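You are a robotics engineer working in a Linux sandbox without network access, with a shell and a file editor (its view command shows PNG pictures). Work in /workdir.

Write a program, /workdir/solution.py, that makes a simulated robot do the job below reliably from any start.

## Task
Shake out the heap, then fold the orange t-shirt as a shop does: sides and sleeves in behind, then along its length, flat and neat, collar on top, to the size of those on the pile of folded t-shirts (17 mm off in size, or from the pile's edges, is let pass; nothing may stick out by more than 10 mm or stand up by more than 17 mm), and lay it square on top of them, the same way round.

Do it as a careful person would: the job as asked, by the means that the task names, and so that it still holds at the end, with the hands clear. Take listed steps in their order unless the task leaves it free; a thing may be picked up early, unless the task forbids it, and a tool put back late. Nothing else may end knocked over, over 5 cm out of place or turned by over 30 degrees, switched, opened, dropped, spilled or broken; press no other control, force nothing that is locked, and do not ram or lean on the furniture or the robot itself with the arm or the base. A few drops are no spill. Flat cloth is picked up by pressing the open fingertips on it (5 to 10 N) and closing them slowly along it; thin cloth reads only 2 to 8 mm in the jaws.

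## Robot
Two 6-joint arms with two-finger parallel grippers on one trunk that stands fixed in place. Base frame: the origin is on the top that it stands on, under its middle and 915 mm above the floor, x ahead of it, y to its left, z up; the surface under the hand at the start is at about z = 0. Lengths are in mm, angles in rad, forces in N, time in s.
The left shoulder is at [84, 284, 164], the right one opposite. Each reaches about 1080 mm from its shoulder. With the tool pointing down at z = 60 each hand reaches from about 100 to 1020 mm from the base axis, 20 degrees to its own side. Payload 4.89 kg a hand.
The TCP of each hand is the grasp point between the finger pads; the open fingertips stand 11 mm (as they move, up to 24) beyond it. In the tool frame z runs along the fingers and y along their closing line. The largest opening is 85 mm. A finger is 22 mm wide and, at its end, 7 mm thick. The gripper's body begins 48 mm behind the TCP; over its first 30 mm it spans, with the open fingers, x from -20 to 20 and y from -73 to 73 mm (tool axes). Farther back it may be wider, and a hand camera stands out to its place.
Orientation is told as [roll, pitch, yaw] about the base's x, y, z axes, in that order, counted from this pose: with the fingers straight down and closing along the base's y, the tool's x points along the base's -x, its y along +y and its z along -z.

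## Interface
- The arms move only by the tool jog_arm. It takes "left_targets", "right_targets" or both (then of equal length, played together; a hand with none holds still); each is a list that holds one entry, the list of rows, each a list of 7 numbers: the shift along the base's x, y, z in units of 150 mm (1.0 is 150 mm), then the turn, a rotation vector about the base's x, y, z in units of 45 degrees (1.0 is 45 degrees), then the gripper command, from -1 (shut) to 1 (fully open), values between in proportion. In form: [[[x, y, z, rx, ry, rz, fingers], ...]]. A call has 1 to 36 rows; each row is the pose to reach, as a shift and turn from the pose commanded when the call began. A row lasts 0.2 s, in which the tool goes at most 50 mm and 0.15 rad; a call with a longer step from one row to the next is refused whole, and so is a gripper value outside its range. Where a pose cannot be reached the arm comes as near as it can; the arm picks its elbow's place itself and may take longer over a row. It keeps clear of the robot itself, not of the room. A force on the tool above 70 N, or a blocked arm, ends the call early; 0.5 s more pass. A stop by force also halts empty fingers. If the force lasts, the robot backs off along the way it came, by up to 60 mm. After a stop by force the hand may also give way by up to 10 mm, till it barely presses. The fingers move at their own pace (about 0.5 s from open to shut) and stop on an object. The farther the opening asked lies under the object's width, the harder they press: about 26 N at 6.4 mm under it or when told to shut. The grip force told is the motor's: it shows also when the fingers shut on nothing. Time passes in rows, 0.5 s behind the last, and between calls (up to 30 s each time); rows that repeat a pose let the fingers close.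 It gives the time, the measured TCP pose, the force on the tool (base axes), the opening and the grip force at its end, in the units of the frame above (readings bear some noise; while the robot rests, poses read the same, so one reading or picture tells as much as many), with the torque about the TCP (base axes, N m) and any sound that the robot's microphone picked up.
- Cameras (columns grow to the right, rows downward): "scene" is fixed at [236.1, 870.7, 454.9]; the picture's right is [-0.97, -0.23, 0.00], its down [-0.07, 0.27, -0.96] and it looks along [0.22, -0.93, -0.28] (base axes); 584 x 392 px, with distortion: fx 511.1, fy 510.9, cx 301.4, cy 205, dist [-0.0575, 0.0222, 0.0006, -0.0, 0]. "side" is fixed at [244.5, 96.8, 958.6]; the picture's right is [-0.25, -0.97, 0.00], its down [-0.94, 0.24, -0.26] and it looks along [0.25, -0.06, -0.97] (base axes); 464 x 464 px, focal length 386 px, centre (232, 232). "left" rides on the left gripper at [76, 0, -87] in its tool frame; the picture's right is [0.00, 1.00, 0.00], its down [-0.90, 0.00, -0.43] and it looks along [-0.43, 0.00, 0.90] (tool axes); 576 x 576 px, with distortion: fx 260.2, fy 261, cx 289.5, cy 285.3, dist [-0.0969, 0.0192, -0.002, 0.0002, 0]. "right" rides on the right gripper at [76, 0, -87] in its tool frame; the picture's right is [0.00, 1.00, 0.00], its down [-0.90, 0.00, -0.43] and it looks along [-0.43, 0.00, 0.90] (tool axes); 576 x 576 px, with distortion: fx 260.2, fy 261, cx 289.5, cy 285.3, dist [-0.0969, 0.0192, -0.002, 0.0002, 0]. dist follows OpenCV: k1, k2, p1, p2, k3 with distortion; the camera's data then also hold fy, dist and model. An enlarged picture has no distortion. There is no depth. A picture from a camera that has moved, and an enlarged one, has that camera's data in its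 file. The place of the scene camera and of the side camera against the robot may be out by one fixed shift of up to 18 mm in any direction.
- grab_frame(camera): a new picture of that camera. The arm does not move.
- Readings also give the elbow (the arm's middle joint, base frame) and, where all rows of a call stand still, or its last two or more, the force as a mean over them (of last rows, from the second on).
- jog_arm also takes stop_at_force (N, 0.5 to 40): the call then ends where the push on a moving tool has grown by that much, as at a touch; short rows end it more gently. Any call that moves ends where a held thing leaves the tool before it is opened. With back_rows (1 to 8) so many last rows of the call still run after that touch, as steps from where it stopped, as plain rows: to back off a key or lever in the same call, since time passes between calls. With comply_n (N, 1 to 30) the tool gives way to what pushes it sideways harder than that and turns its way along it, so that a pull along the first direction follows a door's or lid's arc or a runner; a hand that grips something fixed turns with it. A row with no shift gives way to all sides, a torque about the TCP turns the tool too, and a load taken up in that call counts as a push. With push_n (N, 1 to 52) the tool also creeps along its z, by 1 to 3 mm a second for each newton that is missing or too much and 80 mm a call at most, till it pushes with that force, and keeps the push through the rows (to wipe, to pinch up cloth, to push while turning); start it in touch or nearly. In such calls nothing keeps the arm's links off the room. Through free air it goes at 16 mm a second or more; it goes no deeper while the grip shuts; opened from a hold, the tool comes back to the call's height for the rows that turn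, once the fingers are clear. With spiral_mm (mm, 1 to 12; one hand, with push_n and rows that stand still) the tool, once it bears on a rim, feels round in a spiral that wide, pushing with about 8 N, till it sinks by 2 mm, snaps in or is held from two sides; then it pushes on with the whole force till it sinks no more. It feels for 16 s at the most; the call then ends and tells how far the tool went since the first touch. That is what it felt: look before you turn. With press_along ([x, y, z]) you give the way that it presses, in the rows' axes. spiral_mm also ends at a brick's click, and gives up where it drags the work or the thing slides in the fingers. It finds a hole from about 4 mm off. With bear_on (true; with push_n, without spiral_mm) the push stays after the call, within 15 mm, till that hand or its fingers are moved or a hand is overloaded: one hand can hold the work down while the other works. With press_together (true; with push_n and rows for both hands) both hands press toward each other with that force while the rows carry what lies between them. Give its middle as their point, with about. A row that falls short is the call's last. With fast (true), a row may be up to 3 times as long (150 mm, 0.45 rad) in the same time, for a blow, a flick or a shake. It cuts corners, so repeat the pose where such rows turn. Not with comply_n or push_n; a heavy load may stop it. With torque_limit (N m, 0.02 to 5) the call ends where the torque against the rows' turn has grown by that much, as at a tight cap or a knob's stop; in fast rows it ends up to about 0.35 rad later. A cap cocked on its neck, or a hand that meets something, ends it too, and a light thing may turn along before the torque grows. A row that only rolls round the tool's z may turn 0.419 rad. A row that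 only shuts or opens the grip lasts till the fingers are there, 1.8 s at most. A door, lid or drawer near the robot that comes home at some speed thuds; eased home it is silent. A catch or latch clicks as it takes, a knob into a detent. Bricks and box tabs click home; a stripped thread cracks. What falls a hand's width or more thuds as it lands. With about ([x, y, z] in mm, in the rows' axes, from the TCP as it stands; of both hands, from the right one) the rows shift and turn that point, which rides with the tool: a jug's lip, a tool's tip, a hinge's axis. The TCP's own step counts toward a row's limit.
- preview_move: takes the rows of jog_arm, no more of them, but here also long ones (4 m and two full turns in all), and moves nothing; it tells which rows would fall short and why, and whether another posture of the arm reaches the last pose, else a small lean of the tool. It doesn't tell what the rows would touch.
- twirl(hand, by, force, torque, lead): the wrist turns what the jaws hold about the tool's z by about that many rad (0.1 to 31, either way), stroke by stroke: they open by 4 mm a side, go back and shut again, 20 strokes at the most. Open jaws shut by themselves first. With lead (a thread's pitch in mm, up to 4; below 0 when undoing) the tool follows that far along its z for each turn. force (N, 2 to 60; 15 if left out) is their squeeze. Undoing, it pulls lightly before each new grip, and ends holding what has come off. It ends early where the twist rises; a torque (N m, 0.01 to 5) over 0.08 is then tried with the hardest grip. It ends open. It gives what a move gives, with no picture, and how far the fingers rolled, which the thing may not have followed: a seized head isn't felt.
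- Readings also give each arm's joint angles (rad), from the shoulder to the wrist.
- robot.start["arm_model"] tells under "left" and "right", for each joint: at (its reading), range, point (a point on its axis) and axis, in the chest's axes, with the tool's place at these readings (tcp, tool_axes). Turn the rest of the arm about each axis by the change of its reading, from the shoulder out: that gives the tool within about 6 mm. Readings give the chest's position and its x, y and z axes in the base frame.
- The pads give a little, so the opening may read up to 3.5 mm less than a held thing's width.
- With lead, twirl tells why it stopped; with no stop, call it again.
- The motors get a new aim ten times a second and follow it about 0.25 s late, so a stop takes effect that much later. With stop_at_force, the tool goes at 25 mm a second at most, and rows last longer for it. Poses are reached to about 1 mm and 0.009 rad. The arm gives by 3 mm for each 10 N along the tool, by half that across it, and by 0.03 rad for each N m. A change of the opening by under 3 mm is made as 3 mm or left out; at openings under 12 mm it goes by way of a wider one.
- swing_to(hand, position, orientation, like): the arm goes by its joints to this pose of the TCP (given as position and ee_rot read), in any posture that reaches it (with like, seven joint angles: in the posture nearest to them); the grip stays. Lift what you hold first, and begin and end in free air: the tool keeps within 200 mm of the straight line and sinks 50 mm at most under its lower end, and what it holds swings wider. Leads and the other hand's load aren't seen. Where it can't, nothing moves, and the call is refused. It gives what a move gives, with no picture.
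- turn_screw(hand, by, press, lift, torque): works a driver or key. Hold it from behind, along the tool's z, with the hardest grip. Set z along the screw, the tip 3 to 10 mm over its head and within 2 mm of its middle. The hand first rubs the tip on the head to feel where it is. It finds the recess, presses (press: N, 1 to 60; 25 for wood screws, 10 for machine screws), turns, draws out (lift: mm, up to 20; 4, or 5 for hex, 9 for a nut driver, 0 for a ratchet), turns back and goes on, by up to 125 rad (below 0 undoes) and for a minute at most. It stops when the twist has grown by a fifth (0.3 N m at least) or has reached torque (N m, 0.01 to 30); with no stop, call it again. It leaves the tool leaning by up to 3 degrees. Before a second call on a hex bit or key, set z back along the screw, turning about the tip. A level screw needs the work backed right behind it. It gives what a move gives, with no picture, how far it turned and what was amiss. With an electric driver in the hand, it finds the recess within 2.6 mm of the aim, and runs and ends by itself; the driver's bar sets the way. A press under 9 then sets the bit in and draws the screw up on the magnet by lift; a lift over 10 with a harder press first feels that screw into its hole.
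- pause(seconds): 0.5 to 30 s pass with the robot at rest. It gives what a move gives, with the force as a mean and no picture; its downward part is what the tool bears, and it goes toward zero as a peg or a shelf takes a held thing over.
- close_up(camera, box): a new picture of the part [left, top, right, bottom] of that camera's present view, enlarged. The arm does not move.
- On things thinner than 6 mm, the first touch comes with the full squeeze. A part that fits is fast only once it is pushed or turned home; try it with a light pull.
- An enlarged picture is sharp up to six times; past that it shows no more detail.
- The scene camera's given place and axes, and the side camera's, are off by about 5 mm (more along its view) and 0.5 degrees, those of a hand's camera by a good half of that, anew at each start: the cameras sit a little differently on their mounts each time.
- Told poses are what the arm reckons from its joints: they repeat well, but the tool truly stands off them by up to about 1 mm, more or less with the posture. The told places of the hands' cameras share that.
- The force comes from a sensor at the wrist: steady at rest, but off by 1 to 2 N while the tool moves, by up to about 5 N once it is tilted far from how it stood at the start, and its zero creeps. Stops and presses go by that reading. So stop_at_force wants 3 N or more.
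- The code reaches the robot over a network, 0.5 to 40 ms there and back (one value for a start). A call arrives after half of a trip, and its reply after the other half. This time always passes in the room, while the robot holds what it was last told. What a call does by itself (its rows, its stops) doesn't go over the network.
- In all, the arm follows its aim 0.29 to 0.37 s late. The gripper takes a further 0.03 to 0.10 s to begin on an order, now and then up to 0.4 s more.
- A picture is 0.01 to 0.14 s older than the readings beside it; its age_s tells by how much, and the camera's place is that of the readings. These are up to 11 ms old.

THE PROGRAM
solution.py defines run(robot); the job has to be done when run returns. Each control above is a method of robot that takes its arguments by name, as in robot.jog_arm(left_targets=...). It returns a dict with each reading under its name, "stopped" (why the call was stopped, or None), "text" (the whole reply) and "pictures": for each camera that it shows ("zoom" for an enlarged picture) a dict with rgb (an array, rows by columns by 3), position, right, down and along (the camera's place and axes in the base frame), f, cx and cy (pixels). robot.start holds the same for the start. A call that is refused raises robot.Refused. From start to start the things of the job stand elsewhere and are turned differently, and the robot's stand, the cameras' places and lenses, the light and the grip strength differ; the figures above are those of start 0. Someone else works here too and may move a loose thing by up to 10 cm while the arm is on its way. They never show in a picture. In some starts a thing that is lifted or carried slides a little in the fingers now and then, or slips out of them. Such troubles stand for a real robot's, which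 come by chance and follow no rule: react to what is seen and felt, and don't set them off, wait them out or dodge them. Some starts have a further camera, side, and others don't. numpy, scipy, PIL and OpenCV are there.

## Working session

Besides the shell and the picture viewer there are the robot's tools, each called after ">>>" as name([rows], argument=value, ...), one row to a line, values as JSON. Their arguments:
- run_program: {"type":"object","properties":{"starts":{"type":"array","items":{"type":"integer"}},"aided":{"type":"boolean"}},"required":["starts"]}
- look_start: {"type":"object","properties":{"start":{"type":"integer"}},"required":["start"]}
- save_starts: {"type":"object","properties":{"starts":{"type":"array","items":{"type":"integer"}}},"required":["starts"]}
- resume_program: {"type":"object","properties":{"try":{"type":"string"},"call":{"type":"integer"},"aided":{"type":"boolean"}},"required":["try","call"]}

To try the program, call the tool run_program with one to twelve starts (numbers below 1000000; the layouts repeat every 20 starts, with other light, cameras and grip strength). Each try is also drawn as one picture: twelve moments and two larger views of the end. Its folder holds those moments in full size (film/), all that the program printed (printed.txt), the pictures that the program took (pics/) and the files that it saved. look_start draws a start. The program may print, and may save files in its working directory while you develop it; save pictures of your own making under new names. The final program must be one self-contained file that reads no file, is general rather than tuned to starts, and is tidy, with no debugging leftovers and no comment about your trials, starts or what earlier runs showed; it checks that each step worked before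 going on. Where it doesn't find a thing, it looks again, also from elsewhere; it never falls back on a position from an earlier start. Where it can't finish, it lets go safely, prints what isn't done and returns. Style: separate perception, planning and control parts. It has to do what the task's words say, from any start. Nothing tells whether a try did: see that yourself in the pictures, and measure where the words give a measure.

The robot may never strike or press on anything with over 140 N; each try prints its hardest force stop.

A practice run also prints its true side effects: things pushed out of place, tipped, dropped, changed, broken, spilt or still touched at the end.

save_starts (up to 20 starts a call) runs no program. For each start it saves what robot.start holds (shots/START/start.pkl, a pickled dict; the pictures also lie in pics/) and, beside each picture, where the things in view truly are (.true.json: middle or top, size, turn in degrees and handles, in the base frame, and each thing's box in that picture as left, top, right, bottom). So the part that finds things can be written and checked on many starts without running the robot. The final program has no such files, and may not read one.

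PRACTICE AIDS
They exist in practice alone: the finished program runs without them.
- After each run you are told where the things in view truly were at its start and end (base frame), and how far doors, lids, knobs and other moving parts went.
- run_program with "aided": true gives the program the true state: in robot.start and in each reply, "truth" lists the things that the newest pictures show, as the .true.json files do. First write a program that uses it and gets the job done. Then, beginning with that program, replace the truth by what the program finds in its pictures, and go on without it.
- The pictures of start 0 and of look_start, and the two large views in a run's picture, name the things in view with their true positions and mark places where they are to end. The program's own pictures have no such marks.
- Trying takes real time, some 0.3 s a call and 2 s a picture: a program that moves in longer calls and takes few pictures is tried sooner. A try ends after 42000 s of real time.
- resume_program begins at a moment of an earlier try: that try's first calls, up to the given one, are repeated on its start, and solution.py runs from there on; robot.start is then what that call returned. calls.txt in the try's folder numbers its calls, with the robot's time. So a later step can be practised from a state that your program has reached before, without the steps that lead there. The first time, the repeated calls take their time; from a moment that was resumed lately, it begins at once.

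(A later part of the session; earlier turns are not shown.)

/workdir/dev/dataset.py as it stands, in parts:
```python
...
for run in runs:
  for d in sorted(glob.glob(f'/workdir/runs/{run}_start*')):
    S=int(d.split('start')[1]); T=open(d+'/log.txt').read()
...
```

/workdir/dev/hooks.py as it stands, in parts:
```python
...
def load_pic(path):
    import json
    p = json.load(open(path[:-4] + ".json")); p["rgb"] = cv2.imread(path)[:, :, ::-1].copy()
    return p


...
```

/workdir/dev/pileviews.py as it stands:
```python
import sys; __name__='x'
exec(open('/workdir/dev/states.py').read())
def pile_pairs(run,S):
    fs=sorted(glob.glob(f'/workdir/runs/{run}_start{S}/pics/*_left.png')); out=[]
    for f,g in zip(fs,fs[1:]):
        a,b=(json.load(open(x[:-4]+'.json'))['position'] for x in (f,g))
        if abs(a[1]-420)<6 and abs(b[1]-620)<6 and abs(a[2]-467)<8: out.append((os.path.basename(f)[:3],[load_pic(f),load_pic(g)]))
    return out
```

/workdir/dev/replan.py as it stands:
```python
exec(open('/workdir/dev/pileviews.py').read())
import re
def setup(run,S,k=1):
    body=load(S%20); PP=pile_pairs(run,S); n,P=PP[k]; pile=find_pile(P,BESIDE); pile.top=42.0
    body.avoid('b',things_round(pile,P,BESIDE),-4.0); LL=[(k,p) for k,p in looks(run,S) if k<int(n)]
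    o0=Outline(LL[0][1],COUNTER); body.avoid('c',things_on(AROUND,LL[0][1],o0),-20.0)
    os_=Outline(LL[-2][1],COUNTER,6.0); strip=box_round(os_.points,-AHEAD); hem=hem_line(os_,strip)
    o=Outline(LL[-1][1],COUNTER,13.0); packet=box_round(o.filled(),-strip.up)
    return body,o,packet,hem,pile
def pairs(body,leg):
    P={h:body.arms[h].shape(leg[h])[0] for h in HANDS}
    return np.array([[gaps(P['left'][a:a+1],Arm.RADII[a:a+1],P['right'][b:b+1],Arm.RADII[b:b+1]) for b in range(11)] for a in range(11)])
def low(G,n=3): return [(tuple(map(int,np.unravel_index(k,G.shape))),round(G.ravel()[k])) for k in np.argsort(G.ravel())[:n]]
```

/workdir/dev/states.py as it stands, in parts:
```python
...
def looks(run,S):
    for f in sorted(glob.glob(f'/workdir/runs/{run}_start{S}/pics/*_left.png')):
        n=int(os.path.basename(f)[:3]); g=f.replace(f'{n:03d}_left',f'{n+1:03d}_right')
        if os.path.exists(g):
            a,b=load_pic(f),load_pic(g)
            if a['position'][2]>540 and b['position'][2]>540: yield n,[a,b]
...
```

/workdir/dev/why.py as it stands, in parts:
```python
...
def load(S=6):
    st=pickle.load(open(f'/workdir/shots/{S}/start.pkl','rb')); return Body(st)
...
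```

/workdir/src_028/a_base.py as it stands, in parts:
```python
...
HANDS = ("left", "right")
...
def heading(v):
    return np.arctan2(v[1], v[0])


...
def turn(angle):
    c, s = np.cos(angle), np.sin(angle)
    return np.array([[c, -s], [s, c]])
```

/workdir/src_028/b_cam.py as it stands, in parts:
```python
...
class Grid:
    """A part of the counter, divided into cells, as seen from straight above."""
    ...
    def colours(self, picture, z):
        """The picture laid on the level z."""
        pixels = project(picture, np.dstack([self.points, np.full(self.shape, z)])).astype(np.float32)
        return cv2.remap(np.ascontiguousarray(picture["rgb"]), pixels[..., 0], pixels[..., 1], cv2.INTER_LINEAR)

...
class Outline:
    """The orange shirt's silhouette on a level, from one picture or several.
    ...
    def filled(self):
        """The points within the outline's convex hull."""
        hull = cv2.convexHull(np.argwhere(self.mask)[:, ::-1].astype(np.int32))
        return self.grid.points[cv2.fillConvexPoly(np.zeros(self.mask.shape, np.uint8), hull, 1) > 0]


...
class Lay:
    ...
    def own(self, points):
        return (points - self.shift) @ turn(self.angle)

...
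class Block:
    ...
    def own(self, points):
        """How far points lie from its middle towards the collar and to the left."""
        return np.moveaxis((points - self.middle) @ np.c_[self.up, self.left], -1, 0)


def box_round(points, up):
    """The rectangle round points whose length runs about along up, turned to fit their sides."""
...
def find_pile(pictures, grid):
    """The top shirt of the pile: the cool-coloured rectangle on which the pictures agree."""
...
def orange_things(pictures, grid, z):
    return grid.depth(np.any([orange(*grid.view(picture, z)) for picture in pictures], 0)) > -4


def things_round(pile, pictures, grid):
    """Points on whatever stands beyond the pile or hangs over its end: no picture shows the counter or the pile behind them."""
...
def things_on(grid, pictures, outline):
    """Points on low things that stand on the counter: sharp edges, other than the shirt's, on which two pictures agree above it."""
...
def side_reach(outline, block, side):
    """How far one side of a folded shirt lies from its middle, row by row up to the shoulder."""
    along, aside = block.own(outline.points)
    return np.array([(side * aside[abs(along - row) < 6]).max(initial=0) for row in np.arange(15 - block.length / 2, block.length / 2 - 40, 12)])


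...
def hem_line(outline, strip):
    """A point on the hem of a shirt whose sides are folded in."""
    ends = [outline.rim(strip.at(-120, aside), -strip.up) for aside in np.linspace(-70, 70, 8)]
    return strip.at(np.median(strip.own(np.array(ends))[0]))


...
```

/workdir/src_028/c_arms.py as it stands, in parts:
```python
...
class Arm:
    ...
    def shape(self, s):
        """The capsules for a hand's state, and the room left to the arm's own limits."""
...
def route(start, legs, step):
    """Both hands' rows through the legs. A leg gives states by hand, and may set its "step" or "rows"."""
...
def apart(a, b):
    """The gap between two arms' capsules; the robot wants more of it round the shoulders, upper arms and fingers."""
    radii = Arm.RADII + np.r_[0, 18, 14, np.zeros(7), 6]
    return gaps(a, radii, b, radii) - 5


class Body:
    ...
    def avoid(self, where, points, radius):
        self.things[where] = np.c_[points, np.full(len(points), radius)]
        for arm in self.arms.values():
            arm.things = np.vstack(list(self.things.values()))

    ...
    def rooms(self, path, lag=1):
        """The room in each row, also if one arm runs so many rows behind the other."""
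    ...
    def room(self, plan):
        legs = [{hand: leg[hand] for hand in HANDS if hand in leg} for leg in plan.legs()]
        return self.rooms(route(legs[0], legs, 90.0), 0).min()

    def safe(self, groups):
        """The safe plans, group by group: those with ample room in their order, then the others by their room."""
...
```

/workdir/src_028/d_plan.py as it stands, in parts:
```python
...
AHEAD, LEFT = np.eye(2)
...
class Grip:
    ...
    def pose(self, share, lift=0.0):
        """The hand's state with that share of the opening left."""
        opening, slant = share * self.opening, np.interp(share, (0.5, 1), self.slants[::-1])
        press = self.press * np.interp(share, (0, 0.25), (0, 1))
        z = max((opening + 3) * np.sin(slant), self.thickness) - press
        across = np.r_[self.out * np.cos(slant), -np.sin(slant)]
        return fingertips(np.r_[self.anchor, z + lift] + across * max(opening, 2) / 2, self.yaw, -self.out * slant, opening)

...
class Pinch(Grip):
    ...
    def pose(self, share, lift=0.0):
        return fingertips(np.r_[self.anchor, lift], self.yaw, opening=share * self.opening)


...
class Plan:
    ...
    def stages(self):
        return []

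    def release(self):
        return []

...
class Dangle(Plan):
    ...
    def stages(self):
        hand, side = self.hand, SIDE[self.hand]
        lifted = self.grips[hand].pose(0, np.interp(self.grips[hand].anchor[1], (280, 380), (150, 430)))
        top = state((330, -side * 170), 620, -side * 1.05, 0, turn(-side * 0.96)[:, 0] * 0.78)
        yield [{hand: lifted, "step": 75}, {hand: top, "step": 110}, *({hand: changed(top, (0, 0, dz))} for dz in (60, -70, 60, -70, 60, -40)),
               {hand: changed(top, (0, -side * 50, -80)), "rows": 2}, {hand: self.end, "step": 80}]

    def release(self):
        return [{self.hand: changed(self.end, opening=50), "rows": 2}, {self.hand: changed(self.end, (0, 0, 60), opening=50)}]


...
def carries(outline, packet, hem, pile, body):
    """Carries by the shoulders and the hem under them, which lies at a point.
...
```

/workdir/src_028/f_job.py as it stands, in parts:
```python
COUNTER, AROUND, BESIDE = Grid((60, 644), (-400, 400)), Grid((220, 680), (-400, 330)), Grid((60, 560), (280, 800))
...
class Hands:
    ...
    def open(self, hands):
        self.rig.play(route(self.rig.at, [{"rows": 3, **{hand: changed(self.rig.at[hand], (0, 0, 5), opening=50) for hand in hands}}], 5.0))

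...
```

View /tmp/m.png

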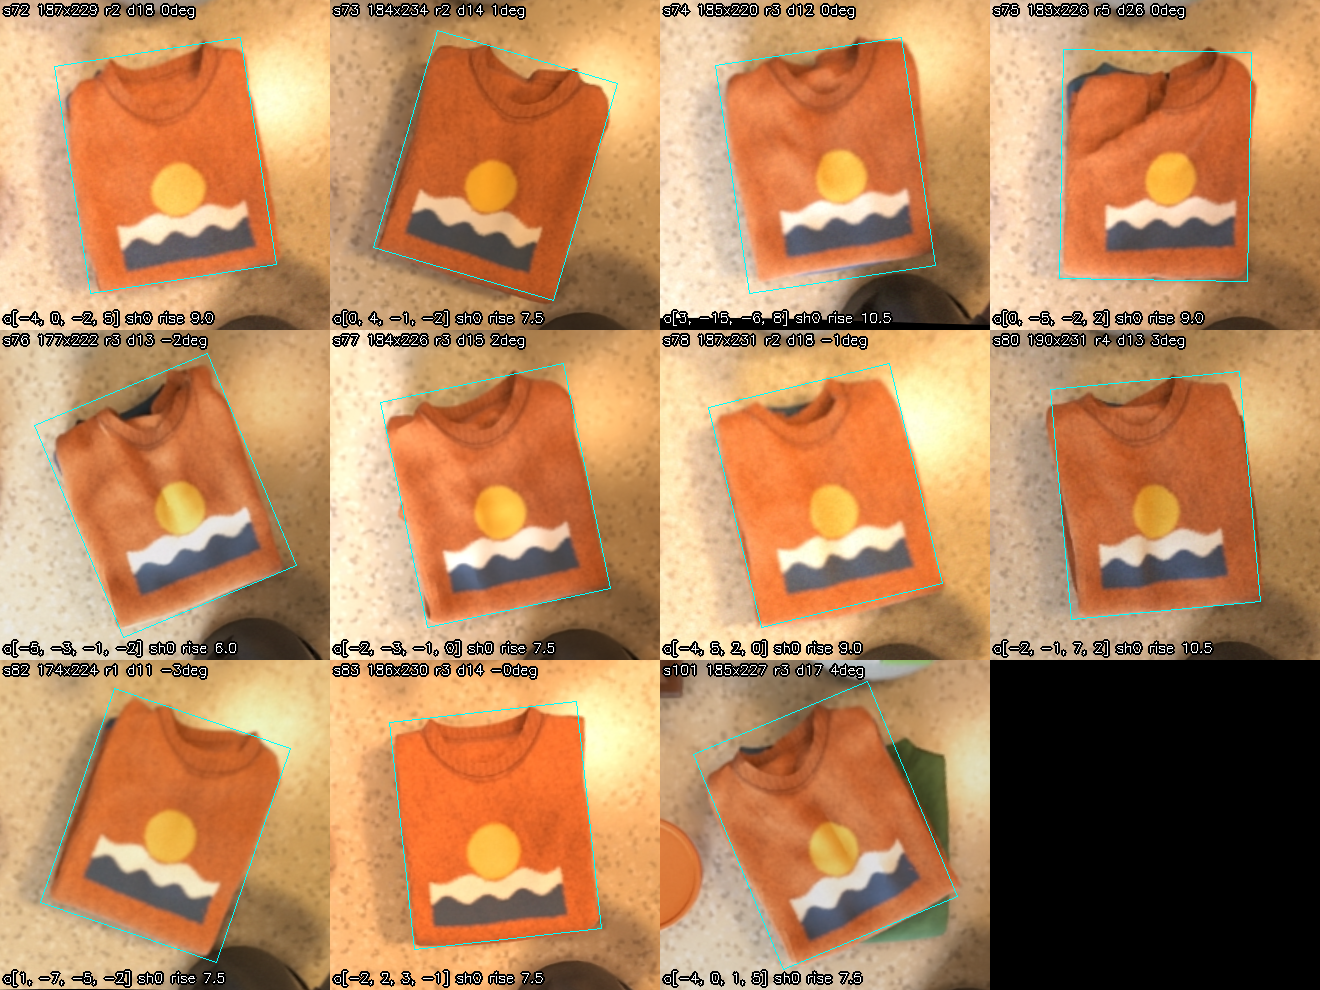

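View /workdir/runs/028_start79/film.png

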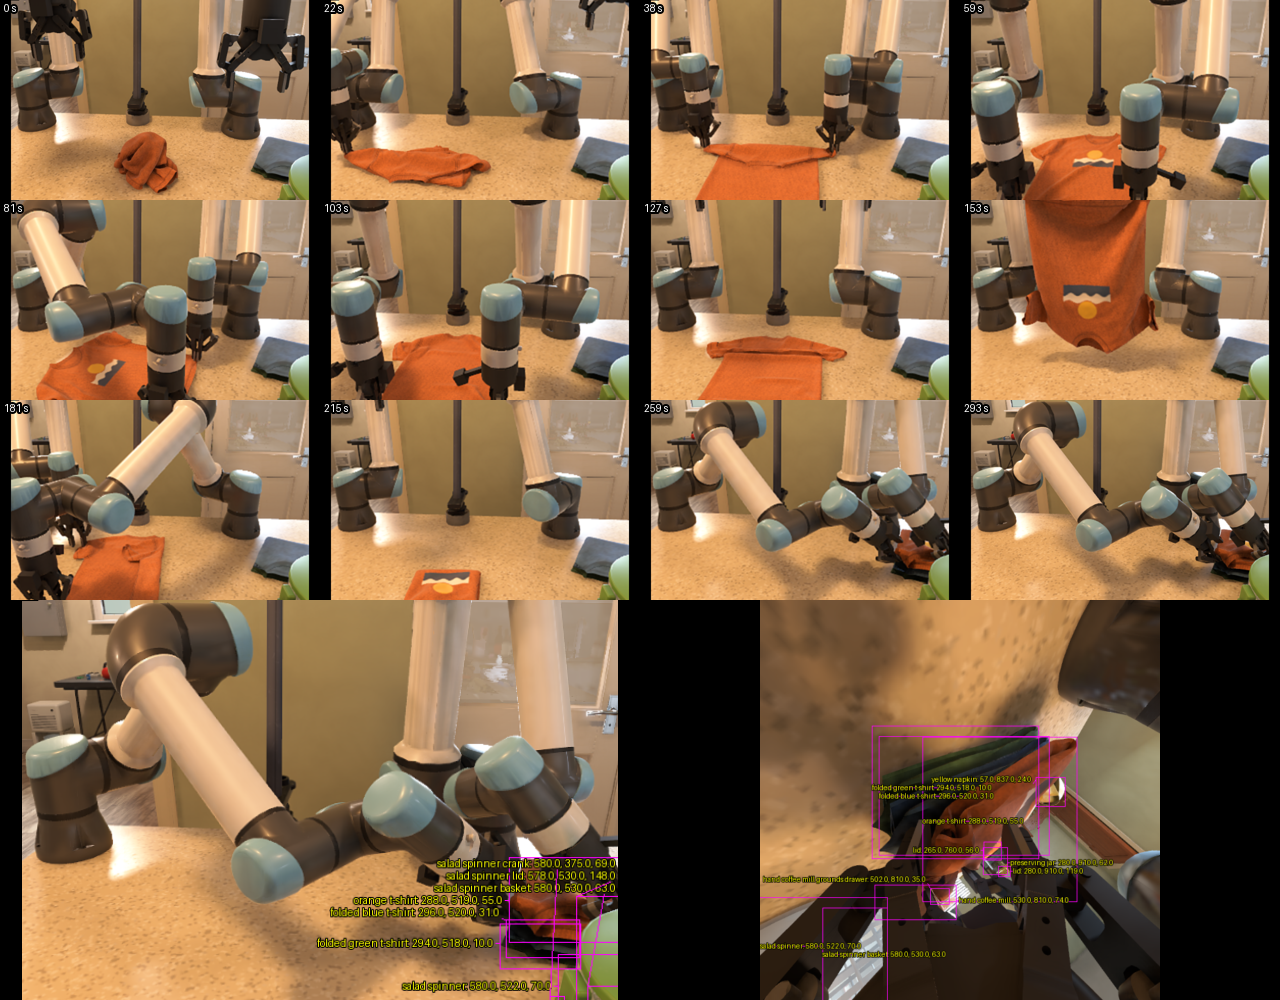

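```bash
cd /workdir; cat > /tmp/t9.py <<'E'
exec(open('/workdir/dev/replan.py').read())
run,S='028',79
body=load(S%20); PP=pile_pairs(run,S); print([n for n,P in PP]); n,P=PP[-1]; pile=find_pile(P,BESIDE); pile.top=42.0
body.avoid('b',things_round(pile,P,BESIDE),-4.0); LL=[(k,p) for k,p in looks(run,S) if k<int(n)]
o0=Outline(LL[0][1],COUNTER); body.avoid('c',things_on(AROUND,LL[0][1],o0),-20.0)
os_=Outline(LL[-2][1],COUNTER,6.0); strip=box_round(os_.points,-AHEAD); hem=hem_line(os_,strip)
o=Outline(LL[-1][1],COUNTER,13.0); packet=box_round(o.filled(),-strip.up)
for plan in itertools.islice(body.safe(carries(o,packet,hem,pile,body)),3):
    print('room',round(body.room(plan),1),why(body,plan), 'goal',plan.pile.middle-pile.middle, plan.grips['left'].opening)
    at={h:g.pose(0) for h,g in plan.grips.items()}
    for legs,step in [(s,plan.STEP) for s in plan.stages()]+[(plan.release(),45.)]:
        path=route(at,legs,step); print('   ',round(body.rooms(path,0).min(),1),round(body.rooms(path,1).min(),1)); at={h:path[h][-1] for h in HANDS}
    for h in HANDS: print(h,plan.path[-1][h].round(2))
    for i in range(len(path['left'])): print(i,[round(body.arms[h].shape(path[h][i])[1]) for h in HANDS],[round(apart(body.arms['left'].shape(path['left'][i])[0],body.arms['right'].shape(path['right'][j])[0])) for j in range(max(i-1,0),min(i+2,len(path['left'])))],path['left'][i][:3].round(),path['right'][i][:3].round())
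    break
pickle.dump((body,plan),open('/tmp/p79.pkl','wb')) if 0 else None
E
python3 /tmp/t9.py; sed -n '135,156p' runs/028_start79/calls.txt | tr '\n' ';'
```

```text
['002', '166']
room 13.1 (13, 'left things row 33/36 [386. 546.  90.] yaw -115') goal [0. 0.] 67.75174456845234
    66.0 66.0
    24.2 24.2
    16.9 16.9
    13.1 -1.0
left [ 3.7619e+02  5.5075e+02  7.5650e+01 -2.0100e+00  1.1000e-01  7.2000e-01
  0.0000e+00]
right [322.38 410.15  72.48   1.14  -0.42   0.75   0.  ]
0 [22, 25] [21, 19] [380. 549.  77.] [326. 409.  75.]
1 [20, 25] [21, 19, 18] [383. 548.  78.] [329. 407.  78.]
2 [18, 25] [20, 18, 13] [386. 546.  79.] [332. 406.  81.]
3 [17, 25] [23, 18, 13] [386. 546.  84.] [332. 406.  87.]
4 [13, 25] [23, 18, -16] [386. 546.  90.] [332. 406.  92.]
5 [21, 24] [28, 16, -10] [377. 527. 123.] [326. 392. 125.]
6 [37, 25] [35, 16, -12] [359. 536. 148.] [308. 401. 150.]
7 [39, 26] [35, 16] [341. 544. 173.] [290. 409. 175.]
135 203.3 s jog_arm;136 205.9 s jog_arm;137 205.9 s grab_frame;138 205.9 s grab_frame;139 208.0 s jog_arm;140 208.1 s grab_frame;141 209.3 s jog_arm;142 209.3 s grab_frame;143 215.4 s preview_move;144 215.4 s preview_move;145 215.4 s preview_move;146 218.4 s jog_arm;147 219.2 s jog_arm;148 220.7 s jog_arm;149 222.4 s jog_arm;150 224.7 s jog_arm;151 224.7 s grab_frame;152 224.8 s grab_frame;153 231.2 s jog_arm;154 237.4 s jog_arm;155 238.7 s jog_arm;156 240.5 s jog_arm;
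```

```bash
cd /workdir && cat > /tmp/t10.py <<'E'
exec(open('/workdir/dev/pileviews.py').read())
S=75; L=list(looks('028',S)); ims=[]
g=Grid((330,630),(-105,195),1.0); ims.append(g.colours(L[-1][1][0],15)[:,:,::-1])
PP=pile_pairs('028',S); print([n for n,P in PP])
g=Grid((156,456),(380,680),1.0)
ims.append(g.colours(PP[-2][1][1],54)[:,:,::-1])
fs=sorted(glob.glob(f'/workdir/runs/028_start{S}/pics/*_zoom.png')); print(len(fs))
for f in (fs[2],fs[-1]): ims.append(g.colours(load_pic(f),60)[:,:,::-1])
cv2.imwrite('/tmp/a.png',np.hstack(ims))
E
python3 /tmp/t10.py
```

```text
['002', '176', '195', '269']
9
```

View /tmp/a.png

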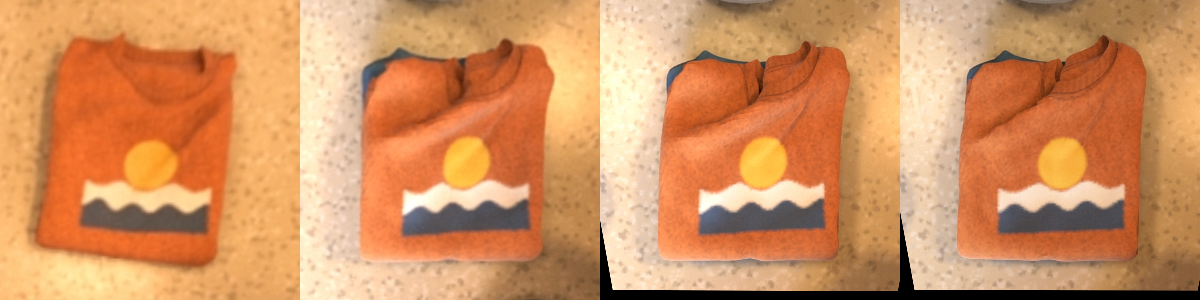

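```bash
cd /workdir && cat > /tmp/t11.py <<'E'
exec(open('/workdir/dev/pileviews.py').read())
import pickle
D=[]
for run in ('025','026','028'):
  for d in sorted(glob.glob(f'/workdir/runs/{run}_start*')):
    S=int(d.split('start')[1]); pile=None; count=0
    for n,P in pile_pairs(run,S):
        p=find_pile(P,BESIDE)
        if p is not None: pile,oth,count=p,orange_things(P,BESIDE,p.top+20),0; pile.top=42.; continue
        count+=1
        if count>1: continue
        try: o=Outline(P,BESIDE,54,0.0,oth,0.5)
        except Setback: continue
        b=box_round(o.filled(),pile.up); al,asd=b.own(o.points)
        drops=[al.max()-al[s*asd>np.median(side_reach(o,b,s))-12].max() for s in (1,-1)]
        coll=[al.max()-al[s*asd>15].max() for s in (1,-1)]
        prof=[al.max()-al[abs(asd-a)<3].max() for a in np.linspace(-b.width/2+15,b.width/2-15,9)]
        print(S,n,np.round(drops).astype(int),np.round(coll).astype(int),np.round(prof).astype(int),'print',np.round(np.percentile(b.own(o.print)[1],[2,98]).mean()) if len(o.print) else None,flush=True)
        g=Grid(*(pile.middle[:,None]+[-135,135]),1.75); im=g.colours(P[1],54)[:,:,::-1].copy(); cv2.putText(im,f'{S} {n}',(2,11),0,0.4,(0,0,0),1); D.append(im)
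while len(D)%8: D.append(0*D[0])
cv2.imwrite('/tmp/a.png',np.vstack([np.hstack(D[i:i+8]) for i in range(0,len(D),8)]))
E
python3 /tmp/t11.py
```

```text
26 468 [9 8] [0 2] [6 4 3 7 9 8 2 6 7] print 1.0
40 115 [5 6] [2 0] [ 6  6  0  8 14 17  9  3  5] print 4.0
42 205 [13 21] [0 3] [18 10  7  9 10  9  3  6 13] print None
43 174 [11 11] [3 0] [11  3  7 11 13  9  3 10 11] print 2.0
45 174 [13 37] [7 0] [23  9  3  5 12 21 19  7 10] print None
45 445 [7 9] [2 0] [ 8  8  0  8 12 14 11  2  7] print None
47 185 [13 12] [0 2] [11  3  7 10 10  9  1  6 10] print -1.0
57 271 [5 9] [0 0] [ 6  3  6 10 15 11  6  4  4] print 3.0
81 218 [ 5 10] [0 2] [10  9  2 16 24 13  3  4  5] print 9.0
81 400 [ 7 14] [5 0] [14  6  4 11 17 16  9  8  7] print 8.0
88 118 [6 3] [0 3] [3 4 4 9 8 5 2 3 5] print 11.0
99 283 [13 17] [4 0] [16 10  2 11 15 16  7  8 11] print 5.0
60 116 [12 13] [8 0] [10 10  0 10 18 25 14 11 11] print 5.0
61 158 [73 29] [0 7] [30 17 13 14 13  0  6  3 55] print 26.0
61 483 [ 2 19] [2 0] [13  9  2  9 19 22 10  8  2] print 5.0
61 701 [10 10] [1 0] [10  8  1 16 21 20  1  6  8] print 8.0
61 915 [ 4 13] [0 4] [13  9  4 13 15 11  3  6  4] print 8.0
62 116 [15 10] [0 6] [10  6 13 14 15 10  0 10 14] print 0.0
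63 121 [16  8] [8 0] [ 6  4  2  8 12 12 10 10 16] print 2.0
64 327 [10 13] [0 5] [12  8  8 10 11  7  1  5  7] print 1.0
65 242 [13  8] [4 0] [ 8  0 11 16 18 12  4 10 12] print -1.0
65 587 [11 13] [5 0] [11  5  0  6 11 15 13  6 11] print -2.0
66 179 [42 11] [17  0] [ 9  2  8 15 24 17 22 21 30] print -2.0
67 181 [15  2] [3 0] [ 3  0  3  8 12  7  4 11 12] print -5.0
68 178 [10  8] [0 3] [ 6  5  3  9 23 18  2  4  8] print -2.0
69 119 [14 15] [5 0] [17 11  0 12 17 15  9 10 14] print 7.0
69 395 [ 6 14] [0 4] [14  6  8 12 12 12  4  6  6] print 4.0
70 388 [ 8 10] [8 0] [ 2  2  1 12 17 15 10 13  8] print -5.0
70 920 [10  6] [4 0] [ 4  4  2 14 22 20  4  6  8] print 2.0
71 166 [13 14] [5 0] [14 13  0  8 16 20 15  6 12] print 7.0
101 173 [17  7] [0 0] [ 6  3  4  8  9  7  0  8 14] print None
101 337 [10 20] [10  0] [16  8  1 10 20 25 12 14 10] print -2.0
101 464 [11 14] [2 0] [12  6  1  9 12 11  6  7  9] print 8.0
72 118 [28  9] [3 0] [ 8  0  9 12 15 13  3 15 21] print -2.0
73 115 [15 15] [3 0] [10  9  4  9 22 15  4  9 15] print 5.0
74 190 [16  8] [5 0] [ 8  3  4  7 15 13  5 11 14] print -6.0
75 195 [40  4] [18  0] [ 4  0 10 14 18 20 18 18 36] print -7.0
76 117 [26  5] [7 0] [ 6  5 10 18  8  8 11  7 14] print -0.0
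76 263 [19  1] [11  0] [ 0  0 12 28 29 15 14 16 17] print -5.0
77 119 [14 15] [9 0] [15  6  3 11 18 19 15 13 14] print 4.0
78 123 [20 12] [0 0] [11  1  8 18 14  0  8 12 18] print -7.0
78 426 [11 24] [3 0] [13  7  4  7 21 24  9  8 11] print -1.0
80 121 [10 16] [5 0] [11  9  0  6 15 23 12  8  9] print 6.0
82 184 [15  9] [5 0] [ 8  0  2  6 12 15  5 15 11] print -3.0
83 176 [12 11] [3 0] [11  3  4  9 12 11  8 10 12] print 8.0
```

View /tmp/a.png

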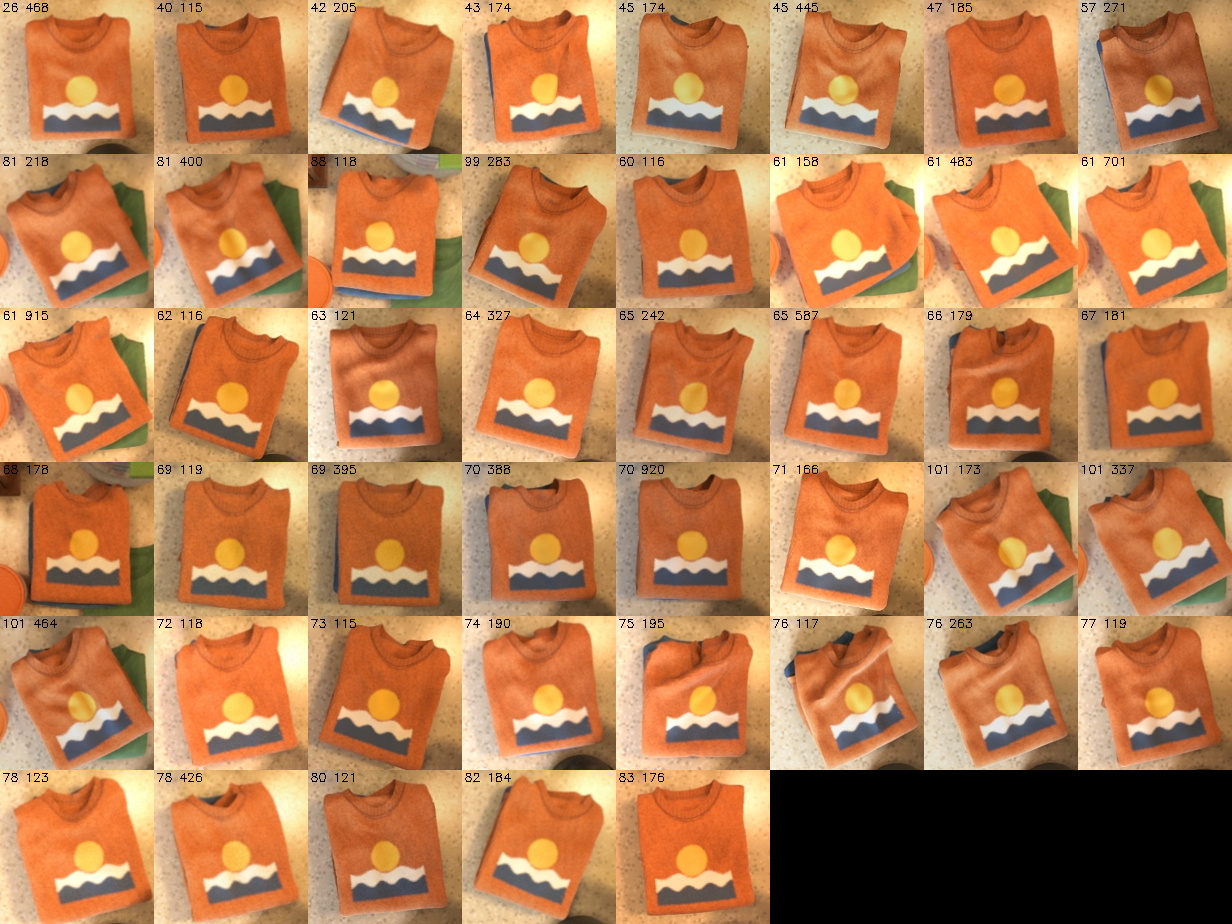

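```bash
cd /workdir && cat > /tmp/t12.py <<'E'
exec(open('/workdir/dev/replan.py').read())
import multiprocessing as mp
def one(job):
    run,S=job; out=[]
    PP=pile_pairs(run,S); AL=list(looks(run,S)); o0=Outline(AL[0][1],COUNTER); T=things_on(AROUND,AL[0][1],o0); prev=None
    for n,P in PP:
        p=find_pile(P,BESIDE)
        if p is not None: prev=(n,P,p); continue
        if prev is None: continue
        n0,P0,pile=prev; prev=None; pile.top=42.; oth=orange_things(P0,BESIDE,62)
        try: ol=Outline(P,BESIDE,54,0.0,oth,0.5)
        except Setback: continue
        body=load(S%20); body.avoid('b',things_round(pile,P0,BESIDE),-4.0); body.avoid('c',T,-20.0)
        LL=[(k,q) for k,q in AL if k<int(n0)]; extra=len([k for k,q in AL if int(n0)<k<int(n)])
        os_=Outline(LL[-2][1],COUNTER,6.0); strip=box_round(os_.points,-AHEAD); hem=hem_line(os_,strip)
        o=Outline(LL[-1][1],COUNTER,13.0); packet=box_round(o.filled(),-strip.up)
        plan=next(body.safe(carries(o,packet,hem,pile,body)),None)
        b=box_round(ol.filled(),pile.up); al,asd=b.own(ol.points)
        drops=[al.max()-al[s*asd>np.median(side_reach(ol,b,s))-12].max() for s in (1,-1)]
        R=turn(heading(pile.up)); e=plan.path[-1]
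        at={h:g.pose(0) for h,g in plan.grips.items()}; lag=[]
        for legs,step in [(s,plan.STEP) for s in plan.stages()]+[(plan.release(),45.)]:
            path=route(at,legs,step); lag.append(round(body.rooms(path,1).min())); at={h:path[h][-1] for h in HANDS}
        out.append(f"{S} {n} x{extra} bite {[round(g.opening-12) for g in plan.grips.values()]} sl {plan.grips['left'].slants[1]} on {(plan.pile.middle-pile.middle)@pile.up:.0f} leanL {(e['left'][4:6]@R).round(1)} R {(e['right'][4:6]@R).round(1)} yaw {np.degrees(plan.grips['left'].yaw):.0f} pk {packet.width:.0f}x{packet.length:.0f} laid {b.width:.0f}x{b.length:.0f} drop {np.round(drops).astype(int)} lag {lag}")
    return out
jobs=[(run,int(d.split('start')[1])) for run in ('026','028') for d in sorted(glob.glob(f'/workdir/runs/{run}_start*'))]
with mp.get_context('fork').Pool(2) as pool:
    for o in pool.imap(one,jobs):
        for l in o: print(l,flush=True)
E
OMP_NUM_THREADS=1 python3 /tmp/t12.py
```

```text
Traceback (most recent call last):
  File "/tmp/t12.py", line 28, in <module>
    for o in pool.imap(one,jobs):
             ~~~~~~~~~^^^^^^^^^^
_pickle.PicklingError: Can't pickle <function one at 0x7fdff7fd1580>: import of module 'x' failed
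```

```bash
cd /workdir && python3 - <<'E'
s=open('/tmp/t12.py').read()
s=s[:s.index("with mp.get")]+"""for j in jobs[int(sys.argv[1])::2]:
    for l in one(j): print(l,flush=True)
"""
open('/workdir/dev/carrystat.py','w').write(s)
E
export OMP_NUM_THREADS=1; (python3 dev/carrystat.py 0 > /tmp/c0.txt & python3 dev/carrystat.py 1 > /tmp/c1.txt; wait); cat /tmp/c0.txt /tmp/c1.txt | sort -n | tr -s ' '
```

```text
60 116 x0 bite [53, 59] sl 0.22 on 0 leanL [0. 0.] R [-0.1 0.2] yaw -96 pk 189x230 laid 190x226 drop [12 13] lag [69, 29, 26, 29]
61 158 x0 bite [44, 46] sl 0.22 on 0 leanL [0. 0.] R [0.7 0.8] yaw -93 pk 205x229 laid 233x218 drop [73 29] lag [70, 27, 24, 22]
61 483 x0 bite [58, 56] sl 0.22 on 0 leanL [-0.2 0.2] R [0.7 0.8] yaw -90 pk 196x228 laid 194x225 drop [ 2 19] lag [69, 26, 23, 22]
61 701 x0 bite [62, 46] sl 0.22 on 0 leanL [-0.2 0.2] R [0.7 0.8] yaw -90 pk 186x232 laid 189x225 drop [10 10] lag [65, 26, 23, 21]
61 915 x0 bite [59, 50] sl 0.22 on 0 leanL [-0.4 0.4] R [0.7 0.8] yaw -92 pk 186x225 laid 190x221 drop [ 4 13] lag [64, 21, 13, 23]
62 116 x0 bite [41, 51] sl 0.22 on 5 leanL [0.1 0.3] R [-0.4 0.1] yaw -89 pk 176x215 laid 176x224 drop [15 10] lag [62, 27, 17, 20]
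63 121 x0 bite [45, 57] sl 0.22 on 0 leanL [0. 0.] R [-0.1 0.2] yaw -90 pk 184x224 laid 182x218 drop [16 8] lag [67, 26, 25, 27]
64 327 x0 bite [46, 58] sl 0.22 on 0 leanL [ 0.1 -0. ] R [-0.3 0.2] yaw -85 pk 185x226 laid 185x224 drop [10 13] lag [67, 26, 21, 31]
65 242 x0 bite [46, 44] sl 0.22 on 0 leanL [ 0.1 -0.4] R [-0.2 0.1] yaw -93 pk 176x223 laid 174x219 drop [13 8] lag [56, 27, 26, 26]
65 587 x0 bite [58, 63] sl 0.22 on 0 leanL [0.3 0.1] R [-0.3 0.1] yaw -93 pk 175x228 laid 177x229 drop [11 13] lag [53, 27, 24, 23]
66 179 x0 bite [61, 67] sl 0.22 on 5 leanL [-0.1 0.1] R [-0.2 0.2] yaw -95 pk 178x232 laid 179x230 drop [42 11] lag [59, 27, 18, 26]
67 181 x0 bite [48, 67] sl 0.22 on 0 leanL [0. 0.] R [-0.1 0.2] yaw -89 pk 181x224 laid 182x218 drop [15 2] lag [58, 24, 25, 32]
68 178 x0 bite [70, 73] sl 0.22 on 0 leanL [-0.2 0.2] R [0.1 0.8] yaw -90 pk 173x226 laid 167x216 drop [10 9] lag [55, 28, 22, 15]
69 119 x0 bite [56, 61] sl 0.22 on 0 leanL [0. 0.] R [-0.2 0.2] yaw -91 pk 182x222 laid 185x232 drop [14 15] lag [64, 27, 22, 27]
69 395 x0 bite [46, 48] sl 0.22 on 0 leanL [ 0.1 -0.1] R [-0.2 0.2] yaw -94 pk 180x219 laid 180x224 drop [ 6 14] lag [60, 33, 26, 26]
70 388 x0 bite [55, 56] sl 0.22 on 0 leanL [0. 0.] R [-0.1 0.2] yaw -86 pk 180x227 laid 179x213 drop [ 8 10] lag [56, 23, 28, 28]
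70 920 x0 bite [51, 60] sl 0.22 on 0 leanL [0.1 0. ] R [-0.1 0.2] yaw -92 pk 182x221 laid 179x216 drop [10 6] lag [60, 27, 27, 29]
71 166 x0 bite [56, 54] sl 0.22 on 5 leanL [-0.1 -0.4] R [-0.3 0.1] yaw -95 pk 187x220 laid 189x222 drop [13 14] lag [70, 29, 22, 25]
72 118 x0 bite [43, 59] sl 0.22 on 0 leanL [0. 0.] R [-0. 0.3] yaw -86 pk 184x232 laid 189x228 drop [28 9] lag [62, 26, 25, 27]
73 115 x0 bite [46, 46] sl 0.22 on 0 leanL [ 0.1 -0.2] R [-0.3 0.2] yaw -94 pk 180x218 laid 186x232 drop [15 15] lag [61, 27, 22, 20]
74 190 x0 bite [52, 61] sl 0.22 on 5 leanL [-0.1 0.1] R [-0.2 0.3] yaw -94 pk 188x224 laid 187x219 drop [16 8] lag [71, 25, 17, 29]
75 195 x0 bite [51, 55] sl 0.22 on 0 leanL [0. 0.] R [-0.1 0.2] yaw -96 pk 183x225 laid 186x218 drop [40 4] lag [64, 28, 26, 28]
76 117 x0 bite [55, 67] sl 0.22 on 0 leanL [-0.1 0.1] R [0.1 0.4] yaw -96 pk 180x222 laid 181x205 drop [26 5] lag [51, 25, 25, 26]
76 263 x0 bite [59, 67] sl 0.22 on 0 leanL [-0.1 0.1] R [-0. 0.4] yaw -92 pk 176x224 laid 178x216 drop [19 1] lag [53, 25, 26, 26]
77 119 x0 bite [52, 57] sl 0.22 on 0 leanL [0. 0.] R [-0.1 0.3] yaw -94 pk 186x231 laid 185x226 drop [14 15] lag [65, 30, 24, 31]
78 123 x0 bite [60, 63] sl 0.22 on 0 leanL [-0.1 -0. ] R [-0.1 0.2] yaw -92 pk 201x231 laid 201x235 drop [20 12] lag [26, 26, 23, 31]
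78 426 x0 bite [62, 67] sl 0.22 on 0 leanL [0. 0.] R [-0. 0.2] yaw -91 pk 189x234 laid 188x227 drop [11 24] lag [64, 29, 27, 26]
80 121 x0 bite [59, 63] sl 0.22 on 0 leanL [0. 0.] R [-0.1 0.2] yaw -92 pk 188x224 laid 191x230 drop [10 16] lag [70, 29, 28, 29]
82 184 x0 bite [53, 61] sl 0.22 on 5 leanL [0. 0.3] R [-0.4 0.2] yaw -92 pk 172x224 laid 174x223 drop [15 9] lag [54, 24, 15, 22]
83 176 x0 bite [45, 50] sl 0.22 on 0 leanL [0. 0.] R [-0.1 0.2] yaw -91 pk 190x223 laid 190x228 drop [12 11] lag [69, 28, 25, 29]
101 173 x0 bite [42, 48] sl 0.22 on 0 leanL [-0.3 0.3] R [0.7 0.8] yaw -90 pk 188x218 laid 190x220 drop [17 7] lag [68, 26, 22, 16]
101 337 x0 bite [55, 51] sl 0.22 on 0 leanL [0. 0.] R [0.6 0.8] yaw -90 pk 188x226 laid 194x225 drop [10 20] lag [61, 26, 23, 18]
101 464 x0 bite [47, 55] sl 0.22 on 0 leanL [-0.3 0.4] R [0.7 0.8] yaw -90 pk 181x222 laid 185x221 drop [11 14] lag [61, 25, 23, 20]
```

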